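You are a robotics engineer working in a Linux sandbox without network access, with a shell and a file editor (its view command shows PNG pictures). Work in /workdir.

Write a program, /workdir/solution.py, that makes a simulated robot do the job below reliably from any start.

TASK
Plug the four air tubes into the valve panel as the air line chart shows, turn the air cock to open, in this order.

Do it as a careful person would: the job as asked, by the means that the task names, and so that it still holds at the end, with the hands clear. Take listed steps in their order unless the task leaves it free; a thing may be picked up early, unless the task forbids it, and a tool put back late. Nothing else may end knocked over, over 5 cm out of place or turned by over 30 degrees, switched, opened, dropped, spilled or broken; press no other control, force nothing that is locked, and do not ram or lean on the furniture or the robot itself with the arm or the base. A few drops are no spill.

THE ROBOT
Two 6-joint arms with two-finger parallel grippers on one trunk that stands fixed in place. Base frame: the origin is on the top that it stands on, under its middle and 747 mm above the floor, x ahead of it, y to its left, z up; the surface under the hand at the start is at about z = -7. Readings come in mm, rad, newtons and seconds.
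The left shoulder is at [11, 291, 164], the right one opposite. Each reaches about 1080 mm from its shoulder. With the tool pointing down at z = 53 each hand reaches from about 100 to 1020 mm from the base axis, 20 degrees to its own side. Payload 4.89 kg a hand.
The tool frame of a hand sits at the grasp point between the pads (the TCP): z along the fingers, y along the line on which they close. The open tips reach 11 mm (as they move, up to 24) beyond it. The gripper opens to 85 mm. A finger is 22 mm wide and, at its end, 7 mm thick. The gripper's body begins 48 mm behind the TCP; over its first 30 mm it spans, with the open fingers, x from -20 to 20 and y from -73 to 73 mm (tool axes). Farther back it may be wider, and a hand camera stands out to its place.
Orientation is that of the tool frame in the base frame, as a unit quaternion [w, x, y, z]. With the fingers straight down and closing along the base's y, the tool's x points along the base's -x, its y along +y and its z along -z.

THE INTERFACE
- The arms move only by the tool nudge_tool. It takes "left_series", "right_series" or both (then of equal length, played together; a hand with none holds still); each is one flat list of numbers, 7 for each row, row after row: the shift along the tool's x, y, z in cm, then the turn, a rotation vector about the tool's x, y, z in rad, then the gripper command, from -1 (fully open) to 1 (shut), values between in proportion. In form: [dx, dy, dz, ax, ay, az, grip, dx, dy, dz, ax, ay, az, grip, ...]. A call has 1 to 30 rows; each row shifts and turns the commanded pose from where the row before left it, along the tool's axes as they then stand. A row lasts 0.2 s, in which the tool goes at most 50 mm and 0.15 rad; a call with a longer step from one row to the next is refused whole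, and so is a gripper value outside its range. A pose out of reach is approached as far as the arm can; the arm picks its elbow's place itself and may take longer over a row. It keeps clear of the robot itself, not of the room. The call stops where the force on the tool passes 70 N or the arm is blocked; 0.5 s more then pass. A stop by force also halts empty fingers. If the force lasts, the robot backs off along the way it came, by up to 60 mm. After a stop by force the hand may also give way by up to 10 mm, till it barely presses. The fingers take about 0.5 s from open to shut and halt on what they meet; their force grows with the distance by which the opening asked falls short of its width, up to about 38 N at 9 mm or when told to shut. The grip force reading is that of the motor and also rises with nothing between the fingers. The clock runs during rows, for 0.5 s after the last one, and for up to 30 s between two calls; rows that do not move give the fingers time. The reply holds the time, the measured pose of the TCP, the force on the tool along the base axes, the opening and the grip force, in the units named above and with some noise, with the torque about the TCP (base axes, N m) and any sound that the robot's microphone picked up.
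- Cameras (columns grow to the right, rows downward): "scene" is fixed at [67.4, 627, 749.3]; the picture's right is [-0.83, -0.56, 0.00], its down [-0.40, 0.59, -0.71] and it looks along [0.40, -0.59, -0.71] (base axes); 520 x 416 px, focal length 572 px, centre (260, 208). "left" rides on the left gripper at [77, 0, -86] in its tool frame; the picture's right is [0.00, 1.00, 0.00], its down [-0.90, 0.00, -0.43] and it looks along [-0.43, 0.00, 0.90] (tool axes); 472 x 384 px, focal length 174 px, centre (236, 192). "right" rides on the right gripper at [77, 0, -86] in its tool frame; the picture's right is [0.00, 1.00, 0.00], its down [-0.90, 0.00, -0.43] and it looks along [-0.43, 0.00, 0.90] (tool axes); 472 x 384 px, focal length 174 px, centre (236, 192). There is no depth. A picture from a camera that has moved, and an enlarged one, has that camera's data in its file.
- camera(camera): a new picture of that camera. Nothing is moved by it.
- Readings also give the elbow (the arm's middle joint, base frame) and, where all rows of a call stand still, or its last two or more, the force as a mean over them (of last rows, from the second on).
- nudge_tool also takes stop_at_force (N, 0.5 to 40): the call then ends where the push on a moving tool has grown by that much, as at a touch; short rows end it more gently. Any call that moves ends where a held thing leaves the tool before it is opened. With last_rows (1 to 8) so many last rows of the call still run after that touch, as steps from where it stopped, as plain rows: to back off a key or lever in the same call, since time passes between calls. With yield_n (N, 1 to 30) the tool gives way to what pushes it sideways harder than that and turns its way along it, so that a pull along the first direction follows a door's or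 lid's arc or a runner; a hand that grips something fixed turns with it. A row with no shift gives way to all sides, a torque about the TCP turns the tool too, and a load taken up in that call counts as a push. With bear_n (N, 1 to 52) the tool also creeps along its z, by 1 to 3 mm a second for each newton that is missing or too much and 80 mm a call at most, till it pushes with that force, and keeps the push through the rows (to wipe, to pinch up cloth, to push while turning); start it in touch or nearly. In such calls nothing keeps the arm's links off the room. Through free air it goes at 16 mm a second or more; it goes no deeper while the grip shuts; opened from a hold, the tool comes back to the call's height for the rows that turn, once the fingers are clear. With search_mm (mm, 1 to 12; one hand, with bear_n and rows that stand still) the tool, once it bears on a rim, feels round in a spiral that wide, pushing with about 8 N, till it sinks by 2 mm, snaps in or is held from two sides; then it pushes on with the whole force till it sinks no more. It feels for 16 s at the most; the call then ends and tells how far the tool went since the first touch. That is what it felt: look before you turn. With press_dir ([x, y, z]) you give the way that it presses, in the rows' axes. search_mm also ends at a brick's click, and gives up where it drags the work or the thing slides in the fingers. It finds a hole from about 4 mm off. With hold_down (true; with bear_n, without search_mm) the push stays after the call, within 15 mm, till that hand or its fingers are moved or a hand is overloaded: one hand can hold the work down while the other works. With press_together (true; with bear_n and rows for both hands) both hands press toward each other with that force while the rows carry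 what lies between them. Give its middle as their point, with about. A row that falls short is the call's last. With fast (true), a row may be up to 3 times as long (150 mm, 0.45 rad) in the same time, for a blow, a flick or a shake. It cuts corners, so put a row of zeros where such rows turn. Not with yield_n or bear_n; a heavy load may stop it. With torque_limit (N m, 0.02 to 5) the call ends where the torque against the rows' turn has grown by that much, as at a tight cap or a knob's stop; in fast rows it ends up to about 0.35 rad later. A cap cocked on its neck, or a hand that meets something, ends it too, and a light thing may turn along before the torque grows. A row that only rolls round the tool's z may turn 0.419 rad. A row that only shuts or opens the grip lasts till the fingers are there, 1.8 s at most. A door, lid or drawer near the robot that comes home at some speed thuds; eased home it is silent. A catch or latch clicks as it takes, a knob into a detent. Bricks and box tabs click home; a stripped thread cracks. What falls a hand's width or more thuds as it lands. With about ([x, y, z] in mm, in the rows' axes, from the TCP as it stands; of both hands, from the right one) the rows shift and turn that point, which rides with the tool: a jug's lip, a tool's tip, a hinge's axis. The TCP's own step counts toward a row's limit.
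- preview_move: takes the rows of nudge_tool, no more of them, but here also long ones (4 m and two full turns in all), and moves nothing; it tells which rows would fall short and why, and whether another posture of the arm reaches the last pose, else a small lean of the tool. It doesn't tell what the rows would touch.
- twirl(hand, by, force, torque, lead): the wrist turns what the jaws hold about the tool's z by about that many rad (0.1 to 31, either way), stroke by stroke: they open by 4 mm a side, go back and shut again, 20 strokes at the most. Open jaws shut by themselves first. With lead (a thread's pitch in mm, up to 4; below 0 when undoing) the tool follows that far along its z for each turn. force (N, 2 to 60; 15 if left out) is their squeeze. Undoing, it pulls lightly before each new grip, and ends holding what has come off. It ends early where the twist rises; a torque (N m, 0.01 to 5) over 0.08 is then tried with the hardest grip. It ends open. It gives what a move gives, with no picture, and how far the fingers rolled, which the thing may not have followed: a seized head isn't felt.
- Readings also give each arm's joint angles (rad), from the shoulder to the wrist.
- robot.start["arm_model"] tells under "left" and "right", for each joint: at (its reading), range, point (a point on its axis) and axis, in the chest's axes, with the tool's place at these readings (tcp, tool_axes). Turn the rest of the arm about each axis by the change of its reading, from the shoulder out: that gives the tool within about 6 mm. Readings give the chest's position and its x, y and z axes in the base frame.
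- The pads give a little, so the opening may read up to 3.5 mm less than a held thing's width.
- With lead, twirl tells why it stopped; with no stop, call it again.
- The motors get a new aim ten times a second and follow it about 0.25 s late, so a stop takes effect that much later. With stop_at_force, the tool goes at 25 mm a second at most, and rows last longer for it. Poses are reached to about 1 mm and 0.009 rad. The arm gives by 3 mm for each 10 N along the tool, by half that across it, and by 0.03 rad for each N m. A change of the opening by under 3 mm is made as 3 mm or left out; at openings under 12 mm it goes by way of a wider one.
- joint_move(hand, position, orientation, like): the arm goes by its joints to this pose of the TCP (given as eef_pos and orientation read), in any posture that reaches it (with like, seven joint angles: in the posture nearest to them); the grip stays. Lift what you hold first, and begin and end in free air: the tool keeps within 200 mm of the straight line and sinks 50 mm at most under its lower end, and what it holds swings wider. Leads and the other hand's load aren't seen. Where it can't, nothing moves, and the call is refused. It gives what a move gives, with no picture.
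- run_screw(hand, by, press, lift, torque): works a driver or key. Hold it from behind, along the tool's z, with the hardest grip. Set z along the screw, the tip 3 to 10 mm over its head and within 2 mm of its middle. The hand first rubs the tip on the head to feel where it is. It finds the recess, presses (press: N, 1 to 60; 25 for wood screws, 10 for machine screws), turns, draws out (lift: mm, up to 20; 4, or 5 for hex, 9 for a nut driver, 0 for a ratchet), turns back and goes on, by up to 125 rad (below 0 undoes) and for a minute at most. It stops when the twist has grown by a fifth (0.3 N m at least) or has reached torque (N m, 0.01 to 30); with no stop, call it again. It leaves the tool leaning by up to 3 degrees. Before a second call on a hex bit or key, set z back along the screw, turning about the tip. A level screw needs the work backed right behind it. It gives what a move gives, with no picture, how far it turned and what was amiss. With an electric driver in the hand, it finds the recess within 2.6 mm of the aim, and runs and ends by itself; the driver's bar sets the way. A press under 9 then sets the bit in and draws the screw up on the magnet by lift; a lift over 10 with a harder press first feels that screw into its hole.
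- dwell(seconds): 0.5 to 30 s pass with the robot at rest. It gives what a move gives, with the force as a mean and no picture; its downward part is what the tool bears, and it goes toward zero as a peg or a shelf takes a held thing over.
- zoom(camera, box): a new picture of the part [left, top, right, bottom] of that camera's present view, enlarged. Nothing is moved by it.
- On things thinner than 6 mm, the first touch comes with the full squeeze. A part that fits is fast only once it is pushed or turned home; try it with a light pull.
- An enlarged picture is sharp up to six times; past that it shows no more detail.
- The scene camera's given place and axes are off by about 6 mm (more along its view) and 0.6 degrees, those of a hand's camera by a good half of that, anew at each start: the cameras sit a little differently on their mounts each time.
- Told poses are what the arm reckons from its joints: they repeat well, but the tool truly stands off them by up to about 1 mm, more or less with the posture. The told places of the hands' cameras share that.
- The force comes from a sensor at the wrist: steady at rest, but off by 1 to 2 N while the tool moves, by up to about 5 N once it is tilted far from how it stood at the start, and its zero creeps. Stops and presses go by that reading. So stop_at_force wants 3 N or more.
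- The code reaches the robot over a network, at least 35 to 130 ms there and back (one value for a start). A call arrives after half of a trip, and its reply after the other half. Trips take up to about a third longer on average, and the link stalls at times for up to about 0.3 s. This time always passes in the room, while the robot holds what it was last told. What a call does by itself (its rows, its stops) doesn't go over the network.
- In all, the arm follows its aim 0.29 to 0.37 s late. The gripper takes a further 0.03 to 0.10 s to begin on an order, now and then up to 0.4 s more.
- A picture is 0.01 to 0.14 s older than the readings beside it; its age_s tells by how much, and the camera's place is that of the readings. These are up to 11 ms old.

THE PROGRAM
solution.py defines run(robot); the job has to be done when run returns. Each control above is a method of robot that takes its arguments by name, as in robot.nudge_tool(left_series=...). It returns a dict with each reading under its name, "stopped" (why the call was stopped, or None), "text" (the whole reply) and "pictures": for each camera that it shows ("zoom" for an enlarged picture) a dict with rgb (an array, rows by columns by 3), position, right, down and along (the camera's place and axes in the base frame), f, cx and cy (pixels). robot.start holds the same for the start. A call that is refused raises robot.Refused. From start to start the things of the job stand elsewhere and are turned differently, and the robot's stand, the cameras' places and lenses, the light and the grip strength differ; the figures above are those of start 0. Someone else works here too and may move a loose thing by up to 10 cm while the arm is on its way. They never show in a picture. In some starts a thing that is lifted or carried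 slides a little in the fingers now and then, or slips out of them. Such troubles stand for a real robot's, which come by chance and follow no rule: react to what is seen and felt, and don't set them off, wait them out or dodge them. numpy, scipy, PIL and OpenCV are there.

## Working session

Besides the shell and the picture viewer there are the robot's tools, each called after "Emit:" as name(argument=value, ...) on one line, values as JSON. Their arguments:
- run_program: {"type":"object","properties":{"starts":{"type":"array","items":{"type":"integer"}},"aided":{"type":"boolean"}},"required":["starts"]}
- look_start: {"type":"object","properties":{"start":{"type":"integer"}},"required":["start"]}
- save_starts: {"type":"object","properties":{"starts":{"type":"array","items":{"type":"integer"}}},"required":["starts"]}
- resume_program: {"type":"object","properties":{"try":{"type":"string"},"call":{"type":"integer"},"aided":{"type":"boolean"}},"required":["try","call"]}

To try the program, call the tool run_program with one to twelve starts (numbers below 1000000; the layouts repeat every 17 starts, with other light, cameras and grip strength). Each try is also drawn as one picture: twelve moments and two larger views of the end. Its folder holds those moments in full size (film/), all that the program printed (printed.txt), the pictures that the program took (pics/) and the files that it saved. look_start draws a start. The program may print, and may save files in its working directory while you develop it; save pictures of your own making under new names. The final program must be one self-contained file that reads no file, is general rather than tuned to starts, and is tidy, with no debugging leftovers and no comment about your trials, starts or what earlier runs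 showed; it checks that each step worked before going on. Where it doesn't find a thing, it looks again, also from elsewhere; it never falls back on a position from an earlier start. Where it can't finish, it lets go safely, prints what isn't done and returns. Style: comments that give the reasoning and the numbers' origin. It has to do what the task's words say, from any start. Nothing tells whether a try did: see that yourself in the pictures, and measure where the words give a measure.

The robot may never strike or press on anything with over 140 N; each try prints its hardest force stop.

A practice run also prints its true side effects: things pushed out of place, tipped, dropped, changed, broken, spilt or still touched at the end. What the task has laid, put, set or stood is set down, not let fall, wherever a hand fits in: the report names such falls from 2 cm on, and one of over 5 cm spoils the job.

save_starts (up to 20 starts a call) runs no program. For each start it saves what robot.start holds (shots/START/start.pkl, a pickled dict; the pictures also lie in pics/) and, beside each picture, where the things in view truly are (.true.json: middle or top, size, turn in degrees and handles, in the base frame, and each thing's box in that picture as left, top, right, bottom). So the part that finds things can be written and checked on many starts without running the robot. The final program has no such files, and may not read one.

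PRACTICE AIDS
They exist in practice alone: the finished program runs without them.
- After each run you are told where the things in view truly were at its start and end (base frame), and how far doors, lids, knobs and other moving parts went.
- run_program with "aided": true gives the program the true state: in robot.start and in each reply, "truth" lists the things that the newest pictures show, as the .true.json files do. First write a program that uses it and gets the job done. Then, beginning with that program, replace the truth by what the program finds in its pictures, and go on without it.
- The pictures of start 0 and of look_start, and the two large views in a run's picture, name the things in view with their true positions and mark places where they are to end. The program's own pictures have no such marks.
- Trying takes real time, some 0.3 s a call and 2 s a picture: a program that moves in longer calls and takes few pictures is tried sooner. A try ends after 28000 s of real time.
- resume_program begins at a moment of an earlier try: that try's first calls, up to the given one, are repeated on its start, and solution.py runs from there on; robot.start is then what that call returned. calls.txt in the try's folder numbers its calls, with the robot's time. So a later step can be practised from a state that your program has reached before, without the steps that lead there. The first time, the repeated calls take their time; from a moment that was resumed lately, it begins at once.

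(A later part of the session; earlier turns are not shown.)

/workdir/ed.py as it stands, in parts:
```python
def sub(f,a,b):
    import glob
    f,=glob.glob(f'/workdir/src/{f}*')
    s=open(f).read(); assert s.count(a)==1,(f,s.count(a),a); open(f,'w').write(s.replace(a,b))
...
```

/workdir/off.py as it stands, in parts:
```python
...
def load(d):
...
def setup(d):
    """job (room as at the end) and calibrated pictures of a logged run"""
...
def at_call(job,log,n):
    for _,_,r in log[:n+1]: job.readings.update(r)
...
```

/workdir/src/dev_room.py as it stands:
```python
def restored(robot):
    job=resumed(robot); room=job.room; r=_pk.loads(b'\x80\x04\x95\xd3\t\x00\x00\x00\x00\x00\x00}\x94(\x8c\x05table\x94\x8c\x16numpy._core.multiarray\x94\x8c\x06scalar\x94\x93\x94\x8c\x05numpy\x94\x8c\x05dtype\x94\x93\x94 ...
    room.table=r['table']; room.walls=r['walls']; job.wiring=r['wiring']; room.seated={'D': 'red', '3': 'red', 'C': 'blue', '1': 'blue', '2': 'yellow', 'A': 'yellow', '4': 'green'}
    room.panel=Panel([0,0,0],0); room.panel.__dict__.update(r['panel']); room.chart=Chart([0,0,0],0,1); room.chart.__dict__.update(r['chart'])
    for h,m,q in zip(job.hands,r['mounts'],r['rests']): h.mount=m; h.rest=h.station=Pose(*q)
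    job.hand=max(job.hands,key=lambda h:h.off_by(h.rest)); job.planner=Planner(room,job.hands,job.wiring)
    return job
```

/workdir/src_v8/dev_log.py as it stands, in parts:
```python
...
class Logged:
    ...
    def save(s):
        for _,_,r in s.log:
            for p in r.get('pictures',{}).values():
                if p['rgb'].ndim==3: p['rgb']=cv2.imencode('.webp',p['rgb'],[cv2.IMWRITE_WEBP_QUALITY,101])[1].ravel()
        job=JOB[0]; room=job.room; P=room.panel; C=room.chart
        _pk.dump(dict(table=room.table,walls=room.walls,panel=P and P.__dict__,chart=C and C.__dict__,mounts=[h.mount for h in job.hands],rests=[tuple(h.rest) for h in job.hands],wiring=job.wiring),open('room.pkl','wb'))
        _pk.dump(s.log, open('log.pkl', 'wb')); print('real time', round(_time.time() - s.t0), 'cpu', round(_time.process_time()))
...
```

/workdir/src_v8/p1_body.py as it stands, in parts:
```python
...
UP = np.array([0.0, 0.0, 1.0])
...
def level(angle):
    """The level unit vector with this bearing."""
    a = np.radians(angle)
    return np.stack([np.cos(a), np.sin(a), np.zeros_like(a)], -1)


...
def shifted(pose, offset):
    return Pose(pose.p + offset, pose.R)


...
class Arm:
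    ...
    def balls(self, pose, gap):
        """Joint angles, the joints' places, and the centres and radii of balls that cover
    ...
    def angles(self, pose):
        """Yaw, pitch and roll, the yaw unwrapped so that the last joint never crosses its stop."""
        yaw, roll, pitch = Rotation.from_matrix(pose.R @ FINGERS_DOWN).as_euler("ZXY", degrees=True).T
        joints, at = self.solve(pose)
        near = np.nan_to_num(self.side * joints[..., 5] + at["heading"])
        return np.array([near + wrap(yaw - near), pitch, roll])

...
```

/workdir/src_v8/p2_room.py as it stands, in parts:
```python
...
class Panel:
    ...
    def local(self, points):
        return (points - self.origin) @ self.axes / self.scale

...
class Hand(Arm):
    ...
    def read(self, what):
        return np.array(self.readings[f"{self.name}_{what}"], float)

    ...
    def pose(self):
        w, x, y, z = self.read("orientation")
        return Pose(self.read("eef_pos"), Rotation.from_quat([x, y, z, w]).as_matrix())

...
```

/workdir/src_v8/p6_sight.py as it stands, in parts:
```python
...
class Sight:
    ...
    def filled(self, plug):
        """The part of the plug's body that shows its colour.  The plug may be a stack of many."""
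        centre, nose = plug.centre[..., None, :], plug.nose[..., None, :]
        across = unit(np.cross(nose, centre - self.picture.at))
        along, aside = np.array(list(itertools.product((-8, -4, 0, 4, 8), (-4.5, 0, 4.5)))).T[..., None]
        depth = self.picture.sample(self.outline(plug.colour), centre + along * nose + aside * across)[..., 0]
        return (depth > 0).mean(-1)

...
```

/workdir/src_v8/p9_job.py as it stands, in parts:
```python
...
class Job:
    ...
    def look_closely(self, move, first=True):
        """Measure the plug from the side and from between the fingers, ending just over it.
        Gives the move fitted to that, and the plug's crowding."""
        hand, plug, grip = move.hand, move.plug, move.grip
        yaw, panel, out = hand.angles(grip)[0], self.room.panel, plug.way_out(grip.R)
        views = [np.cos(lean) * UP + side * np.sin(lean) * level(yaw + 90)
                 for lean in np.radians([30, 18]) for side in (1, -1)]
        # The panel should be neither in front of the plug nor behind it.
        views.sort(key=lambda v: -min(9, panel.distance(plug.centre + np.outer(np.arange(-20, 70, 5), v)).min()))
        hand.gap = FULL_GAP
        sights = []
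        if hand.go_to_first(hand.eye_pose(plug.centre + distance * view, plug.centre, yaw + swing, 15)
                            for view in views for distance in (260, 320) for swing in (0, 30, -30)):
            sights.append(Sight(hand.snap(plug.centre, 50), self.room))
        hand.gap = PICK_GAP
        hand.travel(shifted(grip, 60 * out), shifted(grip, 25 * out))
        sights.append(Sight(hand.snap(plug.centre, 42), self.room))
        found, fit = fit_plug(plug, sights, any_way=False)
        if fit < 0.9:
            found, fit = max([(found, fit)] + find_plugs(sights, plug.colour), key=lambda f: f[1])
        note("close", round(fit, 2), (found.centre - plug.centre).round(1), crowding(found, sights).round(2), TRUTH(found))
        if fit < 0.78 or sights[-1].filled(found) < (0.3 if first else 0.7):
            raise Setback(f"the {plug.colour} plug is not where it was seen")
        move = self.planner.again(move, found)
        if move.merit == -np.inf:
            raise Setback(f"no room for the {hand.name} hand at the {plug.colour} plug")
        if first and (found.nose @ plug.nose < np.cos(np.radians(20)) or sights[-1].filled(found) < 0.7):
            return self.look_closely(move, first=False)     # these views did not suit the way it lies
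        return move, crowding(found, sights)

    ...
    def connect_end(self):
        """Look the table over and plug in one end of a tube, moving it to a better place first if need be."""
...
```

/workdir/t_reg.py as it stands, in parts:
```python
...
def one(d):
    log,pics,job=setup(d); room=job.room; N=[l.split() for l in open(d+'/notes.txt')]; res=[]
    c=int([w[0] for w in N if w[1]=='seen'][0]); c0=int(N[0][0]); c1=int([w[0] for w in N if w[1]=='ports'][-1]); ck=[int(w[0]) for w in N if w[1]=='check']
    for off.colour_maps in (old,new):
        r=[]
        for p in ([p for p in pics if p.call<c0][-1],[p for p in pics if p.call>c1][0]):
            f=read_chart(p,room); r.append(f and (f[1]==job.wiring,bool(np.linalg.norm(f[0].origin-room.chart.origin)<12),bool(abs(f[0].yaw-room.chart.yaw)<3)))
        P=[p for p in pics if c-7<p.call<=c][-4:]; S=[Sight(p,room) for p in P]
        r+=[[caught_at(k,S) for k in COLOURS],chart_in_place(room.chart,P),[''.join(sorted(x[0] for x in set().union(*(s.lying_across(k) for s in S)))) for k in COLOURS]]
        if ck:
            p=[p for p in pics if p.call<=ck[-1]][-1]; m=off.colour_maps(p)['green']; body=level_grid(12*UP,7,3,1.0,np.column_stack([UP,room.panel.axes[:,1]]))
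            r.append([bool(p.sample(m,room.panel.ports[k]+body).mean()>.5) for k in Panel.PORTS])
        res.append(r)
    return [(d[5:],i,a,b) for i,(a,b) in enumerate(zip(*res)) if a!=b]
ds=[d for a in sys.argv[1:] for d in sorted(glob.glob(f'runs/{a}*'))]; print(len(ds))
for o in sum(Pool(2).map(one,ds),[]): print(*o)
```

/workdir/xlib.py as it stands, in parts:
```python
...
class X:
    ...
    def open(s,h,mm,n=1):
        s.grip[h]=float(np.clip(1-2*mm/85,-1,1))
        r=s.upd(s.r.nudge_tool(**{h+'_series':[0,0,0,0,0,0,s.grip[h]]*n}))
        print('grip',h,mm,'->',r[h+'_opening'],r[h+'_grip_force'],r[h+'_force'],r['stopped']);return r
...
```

```bash
cd /workdir && ls runs/047_start1057/pics | head -30; cat > /tmp/t.py <<'EOF'
from off import *
np.set_printoptions(linewidth=200,suppress=True)
log,pics=load('runs/047_start1057'); _,_,job=setup('043_start1057'); P=job.room.panel
sc=[(i,r) for i,(n,k,r) in enumerate(log) if k.get('camera')=='scene']
for i,r in sc:
    at_call(job,log,i); h=job.hands[0]; c=np.array([t for t in r['truth'] if t['name']=='green air tube'][0]['corners'])
    print(P.local(c).round().T); print(((c-h.pose.p)@h.pose.R).round().T)
cv2.imwrite('v/a.png',np.hstack([r['pictures']['scene']['rgb'] for i,r in sc])[...,::-1])
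EOF
PYTHONPATH=. python /tmp/t.py
```

```text
433_zoom.json
433_zoom.png
434_left.json
434_left.png
435_right.json
435_right.png
455_zoom.json
455_zoom.png
456_scene.json
456_scene.png
460_zoom.json
460_zoom.png
461_scene.json
461_scene.pngTraceback (most recent call last):
  File "/tmp/t.py", line 1, in <module>
    from off import *
  File "/workdir/off.py", line 2, in <module>
    for f in sorted(glob.glob('src/p[0-9]_*.py')): exec(compile(open(f).read(),f,'exec'))
                                                   ~~~~^^^^^^^^^^^^^^^^^^^^^^^^^^^^^^^^^^
  File "src/p1_body.py", line 13, in <module>
    import cv2
ModuleNotFoundError: No module named 'cv2'
```

View /workdir/v/a.png

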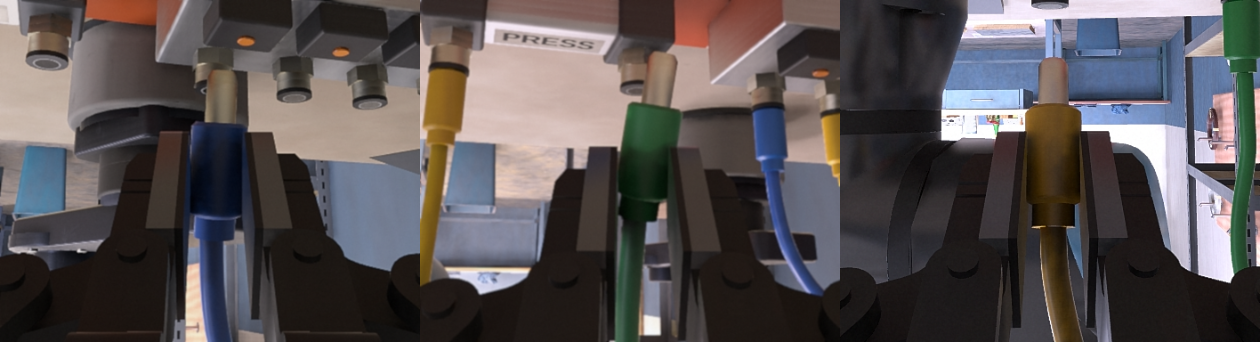

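```bash
cd /workdir && cp /tmp/t.py t_tmp.py && python t_tmp.py
```

```text
[[183.   0.   0. 183.]
 [122. -53. -53. 122.]
 [-36.  27.  27. -36.]]
[[  -2. -233. -233.   -2.]
 [  -1.  -67.  -67.   -1.]
 [ 154.   56.   56.  154.]]
[[187.   0.   0. 187.]
 [128. -53. -53. 128.]
 [-41.  27.  27. -41.]]
[[ -19. -229. -229.  -19.]
 [   1.  -38.  -38.    1.]
 [  41. -119. -119.   41.]]
```

View /workdir/v/a.png

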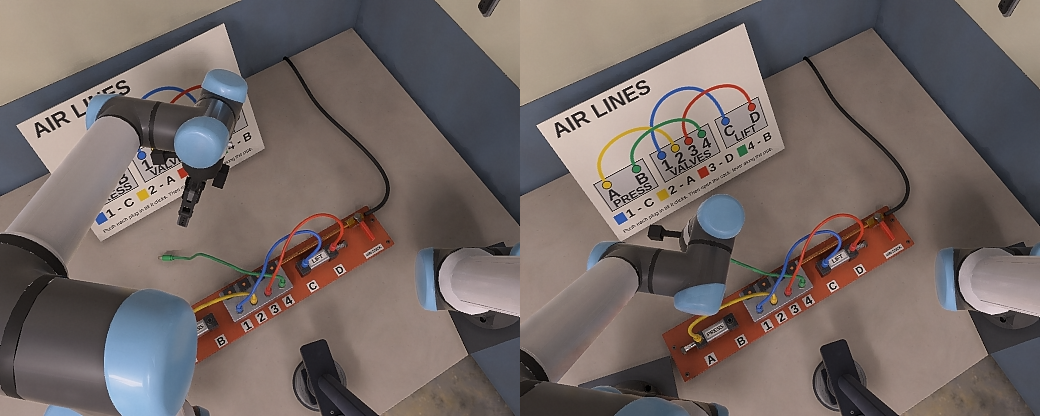

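```bash
cd /workdir && sed -n 95,182p src/p1_body.py; cat > t_tmp.py <<'EOF'
from off import *
from multiprocessing import Pool
def one(d):
    log,pics,job=setup(d); room=job.room; out=[]; N=[l.split() for l in open(d+'/notes.txt')]; P=room.panel
    for j,w in enumerate(N):
        if w[1]=='next': port,col,nx=w[5],w[2],w
        if w[1]=='push' and w[3]=='snap': room.seated[port]=col; anchor=port
        if w[1]=='close' and 'landed' in nx and port!='~':
            at_call(job,log,int(w[0])); h=job.hands[nx[4]=='right']; grip=shifted(h.pose,-25*UP)
            tilt=float(nx[nx.index('tilt')+1]); nose=np.cos(np.radians(tilt))*level(P.yaw+float(nx[nx.index('nose')+1]))-np.sin(np.radians(tilt))*UP
            c=grip.p+grip.R@[-3,0,22]; a=P.ports[anchor]+27*UP; b=c-16*nose; t=np.linspace(0,1,30)[:,None]
            for L in range(20,300,5):
                B=(1-t)**3*a+3*(1-t)**2*t*(a+L*UP)+3*(1-t)*t*t*(b-L*nose)+t**3*b
                if np.linalg.norm(np.diff(B,axis=0),axis=1).sum()>360: break
            _,_,C,r=h.balls(grip,18); D=(cdist(C,B[:-6]).min(1)-r); k=D.argmin()
            push=[q for q in N[j:j+7] if q[1]=='push'][:1]; hv=[q for q in N[j:j+7] if q[1]=='hover'][:1]
            out.append((round(D.min()),k,h.HAND,d[5:],w[0],float(w[2]),tilt,push and push[0][3],hv and len(hv[0])>9 and (hv[0][8],hv[0][-1]),round(B[:,2].max()-P.origin[2])))
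    return out
O=sorted(sum(Pool(2).map(one,[d for a in sys.argv[1:] for d in sorted(glob.glob(f'runs/{a}*'))]),[]),key=lambda o:o[0])
for lo,hi in((-99,-10),(-10,0),(0,10),(10,20),(20,30),(30,40),(40,99)):
    o=[q for q in O if lo<=q[0]<hi]; print(lo,hi,len(o),'lowfit',sum(q[5]<.9 for q in o),'nosnap',sum(q[7]!='snap' for q in o))
for o in O:
    if o[0]<0 or o[5]<.88: print(*o)
EOF
python t_tmp.py 030 031 032 034 037 043
```

```text
    """How far the fingertips stand beyond the TCP: 24 shut, 11 open, on an arc between."""
    return 24.0 - 13.0 * (gap / FULL_GAP) ** 3


def hand_balls(gap):
    """Balls (x, y, z, radius; tool frame) that cover the gripper and its camera."""
    tip, half = tip_reach(gap), gap / 2
    balls = [(0, 0, -72, 36), (0, 0, -100, 41), (0, 0, -130, 42), (77, 0, -86, 26), (52, 0, -104, 22)]
    for s in (-1, 1):
        balls += [(x, s * (half + 3.5), tip - z, 4) for x in (-7, 0, 7) for z in (4, 12)]
        balls += [(0, s * (half + 6), tip - 24, 12), (0, s * (half + 11), tip - 42, 14),
                  (0, s * (0.7 * half + 24), tip - 62, 18), (0, s * (0.3 * half + 40), -62, 20)]
    return np.array(balls, float)


class Arm:
    """Kinematics of one arm in its usual posture (elbow up), for stacks of poses."""

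    ELBOW, WRIST, HAND = 7, 14, 22

    def __init__(self, name, start):
        self.name = name
        self.side = 1.0 if name == "left" else -1.0
        model = start["arm_model"][name]
        self.base = np.array(start["chest position"]) + model["point"][0]
        self.limits = np.delete(np.degrees(model["range"]), 2, axis=0)  # the third joint is a dummy

    def solve(self, pose):
        """Joint angles (nan out of reach) and the joints' places."""
        x, z = pose.R[..., 0], pose.R[..., 2]
        wrist = pose.p - WRIST_TO_TCP * z
        out = wrist - self.base
        with np.errstate(invalid="ignore"):
            heading = bearing(out) + self.side * np.degrees(
                np.arcsin(WRIST_ASIDE / np.hypot(out[..., 0], out[..., 1])))
            ahead, across = level(heading), level(heading + 90)
            link = unit(np.cross(z, across))
            knuckle = wrist - WRIST_LINK * link
            r, h = ((knuckle - self.base) * ahead).sum(-1), knuckle[..., 2] - self.base[2]
            bend = np.arccos((r * r + h * h - UPPER_ARM ** 2 - FOREARM ** 2) / (2 * UPPER_ARM * FOREARM))
        lift = np.arctan2(r, h) - np.arctan2(FOREARM * np.sin(bend), UPPER_ARM + FOREARM * np.cos(bend))
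        joints = np.degrees(np.stack([
            -self.side * np.radians(heading), lift, bend,
            lift + bend - np.arctan2(-link[..., 2], (link * ahead).sum(-1)),
            np.arccos(np.clip(-self.side * (z * across).sum(-1), -1, 1)),
            self.side * np.arctan2((np.cross(link, x) * z).sum(-1), -(link * x).sum(-1))], -1))
        inward = -self.side * across
        elbow = self.base + UPPER_ARM * (np.sin(lift)[..., None] * ahead + np.cos(lift)[..., None] * UP)
        places = dict(shoulder=self.base + 138 * inward, upper_end=elbow + 138 * inward, elbow=elbow,
                      fore_end=knuckle - WRIST_ASIDE * inward, knuckle=knuckle, wrist=wrist,
                      inward=inward, link=link, z=z, heading=heading)
        return joints, places

    def slack(self, joints):
        """Degrees to the nearest joint limit; negative beyond it or out of reach."""
        room = np.minimum(joints - self.limits[:, 0], self.limits[:, 1] - joints).min(-1)
        return np.nan_to_num(room, nan=-90.0)

    def balls(self, pose, gap):
        """Joint angles, the joints' places, and the centres and radii of balls that cover
        the arm from the shoulder out; ELBOW, WRIST and HAND are the first balls of these parts."""
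        joints, at = self.solve(pose)
        links = [(at["shoulder"] + t / 6 * (at["upper_end"] - at["shoulder"]), 58 if t else 80) for t in range(7)]
        links += [(at["elbow"] + t * (at["fore_end"] - at["elbow"]), 50) for t in np.linspace(0, 0.85, 7)]
        links += [(at["fore_end"] + d * at["inward"], 48) for d in (-12, 55)]
        links += [(at["knuckle"] + d * at[way], 45) for d, way in ((12, "inward"), (-18, "link"), (50, "link"))]
        links += [(at["wrist"] + d * at["z"], 45) for d in (-20, 30, 75)]
        hand = hand_balls(gap)
        centres = np.concatenate([np.stack([centre for centre, _ in links], -2),
                                  pose.p[..., None, :] + hand[:, :3] @ np.swapaxes(pose.R, -1, -2)], -2)
        return joints, at, centres, np.concatenate([[radius for _, radius in links], hand[:, 3]])

    def angles(self, pose):
        """Yaw, pitch and roll, the yaw unwrapped so that the last joint never crosses its stop."""
        yaw, roll, pitch = Rotation.from_matrix(pose.R @ FINGERS_DOWN).as_euler("ZXY", degrees=True).T
        joints, at = self.solve(pose)
        near = np.nan_to_num(self.side * joints[..., 5] + at["heading"])
        return np.array([near + wrap(yaw - near), pitch, roll])

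    def between(self, a, b, step=40.0, twist=7.5):
        """Poses from a (left out) to b, straight in place and angles, one for each row."""
        start, end = self.angles(a), self.angles(b)
        change, roll = end - start, np.radians(max(abs(start[2]), abs(end[2])))
        # In a rolled hand, yaw and pitch partly add up.
        turned = np.sqrt(change @ change + 2 * abs(change[0] * change[1]) * np.sin(roll))
        n = max(np.linalg.norm(b.p - a.p) / step, turned / twist, 1)
        t = np.linspace(0, 1, int(np.ceil(n)) + 1)[1:, None]
        return Pose(a.p + t * (b.p - a.p), attitude(*(start + t * (end - start)).T))
-99 -10 2 lowfit 2 nosnap 2
-10 0 5 lowfit 4 nosnap 4
0 10 4 lowfit 1 nosnap 2
10 20 3 lowfit 1 nosnap 1
20 30 13 lowfit 1 nosnap 2
30 40 78 lowfit 1 nosnap 7
40 99 221 lowfit 6 nosnap 16
-33 0 22 034_start1032 380 0.26 22.0 [] [] 85
-25 0 22 031_start182 285 0.72 19.0 [] [] 86
-10 0 22 034_start1032 418 0.86 3.0 [] [] 65
-5 0 22 031_start182 371 0.87 4.0 snap ('-3.7', '7') 66
-4 0 22 034_start1032 457 0.88 2.0 [] False 67
-2 0 22 034_start1015 360 0.83 26.0 [] False 66
-1 46 22 030_start13 376 0.9 -0.0 [] ('-1.1', '0') 109
5 0 22 034_start1015 334 0.83 15.0 [] [] 70
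10 0 22 030_start13 292 0.8 32.0 [] ('-2.0', '3') 88
36 22 22 043_start1082 100 0.86 22.0 None False 84
41 22 22 037_start1035 153 0.84 33.0 None False 90
42 22 22 032_start1007 154 0.85 29.0 snap False 83
43 23 22 043_start1057 396 0.79 23.0 [] [] 109
56 23 22 032_start1006 348 0.83 69.0 snap False 162
```

```bash
cd /workdir && cat > e8.py <<'EOF'
from ed import *
sub('p9','''        if first and (found.nose @ plug.nose < np.cos(np.radians(20)) or sights[-1].filled(found) < 0.7):
            return self.look_closely(move, first=False)     # these views did not suit the way it lies
''','''        # It has moved between the two views, or they did not suit the way it lies.
        if first and (fit < 0.92 or sights[-1].filled(found) < 0.7 or found.nose @ plug.nose < np.cos(np.radians(20))):
            return self.look_closely(move, first=False)
''')
EOF
python e8.py; cat > src/x_one.py <<'EOF'
def run(robot):
    job=restored(robot)
    try: job.connect_end()
    except Setback as e: print('SETBACK',e)
    finally: ROBOT.save(); print(''.join(l[:130].rstrip()+'\n' for l in open('notes.txt')))
EOF
python mkres.py 043_start1057 388 && ./build.sh src/dev_log.py src/dev_note.py src/dev_resume.py src/dev_room.py src/x_one.py
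```

```text
{'D': 'red', '3': 'red', 'C': 'blue', '1': 'blue', '2': 'yellow', 'A': 'yellow', '4': 'green'}
```

Emit:
resume_program(try="043_start1057", call=388, aided=true)

```text
start 1057: the program ran to its end; ended at 666 s after 41 calls; force stops 0; side effects: green tube b is still touched; picture: runs/048_start1057/film.png
truly, at the start (base frame, mm): blue air tube middle [286.0, 105.0, 0.0]; blue air plug middle [234.0, 298.0, 3.0], turned 4.0 degrees; blue air plug middle [359.0, -83.0, 3.0], turned -157.0 degrees; yellow air tube middle [442.0, 30.0, 0.0]; yellow air plug middle [362.0, 215.0, 3.0], turned -156.0 degrees; yellow air plug middle [515.0, -158.0, 3.0], turned 28.0 degrees; red air tube middle [342.0, 69.0, 0.0]; red air plug middle [294.0, 266.0, 3.0], turned -167.0 degrees; red air plug middle [391.0, -126.0, 3.0], turned 14.0 degrees; green air tube middle [539.0, -1.0, 4.0]; green air plug middle [435.0, 151.0, 3.0], turned -130.0 degrees; green air plug middle [696.0, -100.0, 4.0], turned 23.0 degrees; air cock middle [279.0, -207.0, 42.0], turned to 0.0 degrees (shut 0.0, open 90.0); air line chart middle [599.0, 180.0, 140.0], turned -77.0 degrees
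truly, at the end (base frame, mm): blue air tube middle [234.0, 11.0, 135.0]; blue air plug middle [187.0, 114.0, 56.0], turned -95.0 degrees; blue air plug middle [236.0, -48.0, 56.0], turned 42.0 degrees; yellow air tube middle [181.0, 173.0, 156.0]; yellow air plug middle [195.0, 81.0, 56.0], turned 154.0 degrees; yellow air plug middle [167.0, 251.0, 56.0], turned -30.0 degrees; red air tube middle [246.0, -49.0, 150.0]; red air plug middle [202.0, 46.0, 56.0], turned -118.0 degrees; red air plug middle [252.0, -118.0, 56.0], turned 60.0 degrees; green air tube middle [206.0, 109.0, 161.0]; green air plug middle [210.0, 12.0, 56.0], turned 150.0 degrees; green air plug middle [179.0, 183.0, 82.0], turned -56.0 degrees; air cock middle [279.0, -207.0, 42.0], turned to 0.0 degrees (shut 0.0, open 90.0); air line chart middle [600.0, 184.0, 139.0], turned -75.0 degrees
truly, parts that move: air cock turns from 0 (shut) to 90 (open) degrees: 0 at the start, 0 to 0 on the way, 0 at the end
SETBACK the green plug did not click into port B
real time 92 cpu 3
8 seen [('g', 190, 134, 23)]
8 next green 0 left B swing 15.0 lay None slant 45 landed r 265 b 44 (lay None) nose 53 tilt 23 z 9
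16 close 0.81 [ 2.2 -0.2  5.2] [0. 0.] err 9.3 dz -6.0 ang 24
22 close 0.97 [ 1.8  5.6 -4.2] [0. 0.] err 1.1 dz -0.6 ang 2
25 descent False False -0.3
31 hover true-model away -0.8 side 0.4 up -1.0 tilt 3 nose.away 3
32 push 32 None [0.7, 1.3, -5.0] 7.6 1.4 0.6 1
33 push 50 None None 18.5 3.1 0.7 1
37 push 52 None None 16.8 1.4 0.6 0
```

```bash
cd /workdir && cat > t_push.py <<'EOF'
from off import *
def show(d,lo,hi,port,col):
    log,pics,job=setup(d); P=job.room.panel
    for i,(n,k,r) in list(enumerate(log))[lo:hi+1]:
        if n!='nudge_tool': continue
        H=job.hands['right_series' in k]; at_call(job,log,i); a=H.angles(H.pose); a[0]-=P.yaw
        t=min((t for t in r['truth'] if t['name']==col+' air plug'),key=lambda t:np.linalg.norm(t['centre']-P.ports[port]))
        print(' ',i,k.get('bear_n',''),((H.pose.p-P.ports[port])@P.axes).round(1),a.round().astype(int),'op',H.opening,H.read('grip_force'),'F',(H.read('force')@P.axes).round().astype(int),r.get('heard') or '','plug',((t['centre']-P.ports[port])@P.axes).round(1),t['tilt'],r['time_s'])
if len(sys.argv)==6: show(sys.argv[1],int(sys.argv[2]),int(sys.argv[3]),*sys.argv[4:])
else:
  for d in [d for a in sys.argv[1:] for d in sorted(glob.glob(f'runs/{a}*'))]:
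    for w in map(str.split,open(d+'/notes.txt')):
        if w[1]=='next': port,col,first=w[5],w[2],w[9]!='None'
        if w[1]=='push' and w[2]=='32' and w[3]!='snap': print(d,port,col,first); show(d,int(w[0])-1,int(w[0])+1,port,col)
EOF
python t_push.py 048_start1057 31 38 B green; python t_push.py 030 031 | cut -c1-120 | head -64; for r in 030 031 032 034 037 043; do cat runs/${r}_*/notes.txt | awk '$2=="push"{c[$3" "$4]++} END{for(k in c) printf "%s:%d  ",k,c[k]; print ""}'; done
```

```text
  31  [17.5  4.2 42.2] [-165  -45    0] op 13.6 31.7 F [ 1 -1 -1]  plug [-0.3 -1.2 24.3] 3 637.4
  32 32 [18.2  4.9 29.3] [-165  -44    1] op 13.6 31.6 F [  2 -14   2]  plug [ 0.9 -0.4 12.3] 2 655.5
  33 50 [20.6  5.4 18.1] [-165  -45    1] op 13.2 31.7 F [  0 -13  38]  plug [ 0.9 -0.4 11.3] 2 657.3
  34  [20.6  5.4 18.1] [-164  -45    1] op 18.4 0.1 F [ 1 -1  0]  plug [ 0.9 -0.4 11.3] 2 658.8
  35  [17.9  7.  20.2] [-166  -43   -1] op 19.2 3.1 F [ 8 -5  0]  plug [ 0.9 -0.4 11.3] 2 659.7
  36  [18.2  4.5 21.1] [-165  -43    0] op 13.6 31.4 F [  8 -13  -1]  plug [-0.1 -0.2 11.3] 2 660.8
  37 52 [19.1  4.6 19.8] [-165  -45    0] op 13.2 31.8 F [ -1 -13  53]  plug [ 0.9 -0.4 11.3] 3 663.2
  38  [14.3  8.1 43.2] [-166  -44   -1] op 13.6 31.6 F [ 1 -1 -2]  plug [-3.3  3.6 33.3] 3 665.9
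runs/030_start111 A yellow False
  240  [14.3  4.  41.5] [-165  -45    0] op 14.1 41.1 F [-1  2  2]  plug [ 0.8  0.8 25.3] 3 383.2
  241 32 [13.1  4.5 23.6] [-165  -46    1] op 14.1 40.9 F [-2  3  4]  plug [-1.2  1.1  8.3] 0 387.7
  242  [13.1  4.5 23.5] [-165  -46    1] op 18.4 0.0 F [-2  2  2]  plug [-1.2  1.1  8.3] 0 388.9
runs/030_start13 4 green False
  459  [18.7 -5.3 43.6] [-195  -53    0] op 13.2 31.5 F [-1  0  0]  plug [ 1.1 -0.2 25.4] 1 726.8
  460 32 [18.4 -2.7 25.3] [-195  -53    0] op 13.2 31.8 F [ 0  0 -6]  plug [0.4 2.  9.4] 3 731.8
  461 50 [18.6 -2.9 20.4] [-195  -56    0] op 13.2 31.9 F [-6  3 48] snap plug [0.4 2.  7.4] 2 733.8
runs/030_start5 B green True
  77  [ 14.9 -10.6  43.7] [145 -45   0] op 13.6 34.7 F [ 2 -2 -1]  plug [-1.2  0.6 25.5] 0 101.4
  78 32 [ 14.8 -10.5  28.4] [144 -44  -1] op 13.6 34.7 F [ 3 -2  7]  plug [-0.2  0.7 11.5] 2 119.4
  79 50 [ 15.8 -11.1  16.7] [145 -46  -1] op 13.6 35.4 F [ -7 -10  45] snap plug [-0.2 -0.3  6.5] 0 121.3
runs/031_start179 4 green False
  331  [16.8 -7.8 43.2] [155 -45   0] op 14.0 29.5 F [1 2 1]  plug [ 0.3  0.3 25.2] 1 514.3
  332 32 [ 19.2 -10.3  27. ] [155 -48   0] op 13.7 29.6 F [1 2 1]  plug [ 1.8 -2.  12.2] 4 522.7
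  333 50 [ 19.1 -10.1  17. ] [156 -50   0] op 14.0 29.5 F [-6 -2 46] snap plug [ 0.9 -1.8  7.2] 2 524.6
runs/031_start186 4 green False
  105  [17.8 -5.1 42.3] [-195  -45    0] op 13.3 33.4 F [ 0 -1 -1]  plug [ 0.2 -0.3 24.4] 1 147.8
  106 32 [18.9 -3.9 27.8] [-195  -45    1] op 13.3 32.4 F [-3 -9  8]  plug [ 0.2  0.7 11.4] 2 165.9
  107 50 [19.1 -4.2 19.6] [-195  -46    0] op 13.3 32.8 F [-5 -6 46] snap plug [0.2 0.7 6.4] 2 167.8
50 snap:3  32 None:3  32 snap:96  
50 snap:2  32 None:2  32 snap:99  
32 None:1  32 snap:98  
50 snap:1  32 None:2  32 snap:100  
50 None:1  50 snap:2  32 None:3  52 None:1  32 snap:98  
50 None:2  50 snap:4  32 None:6  52 None:2  32 snap:93  
```

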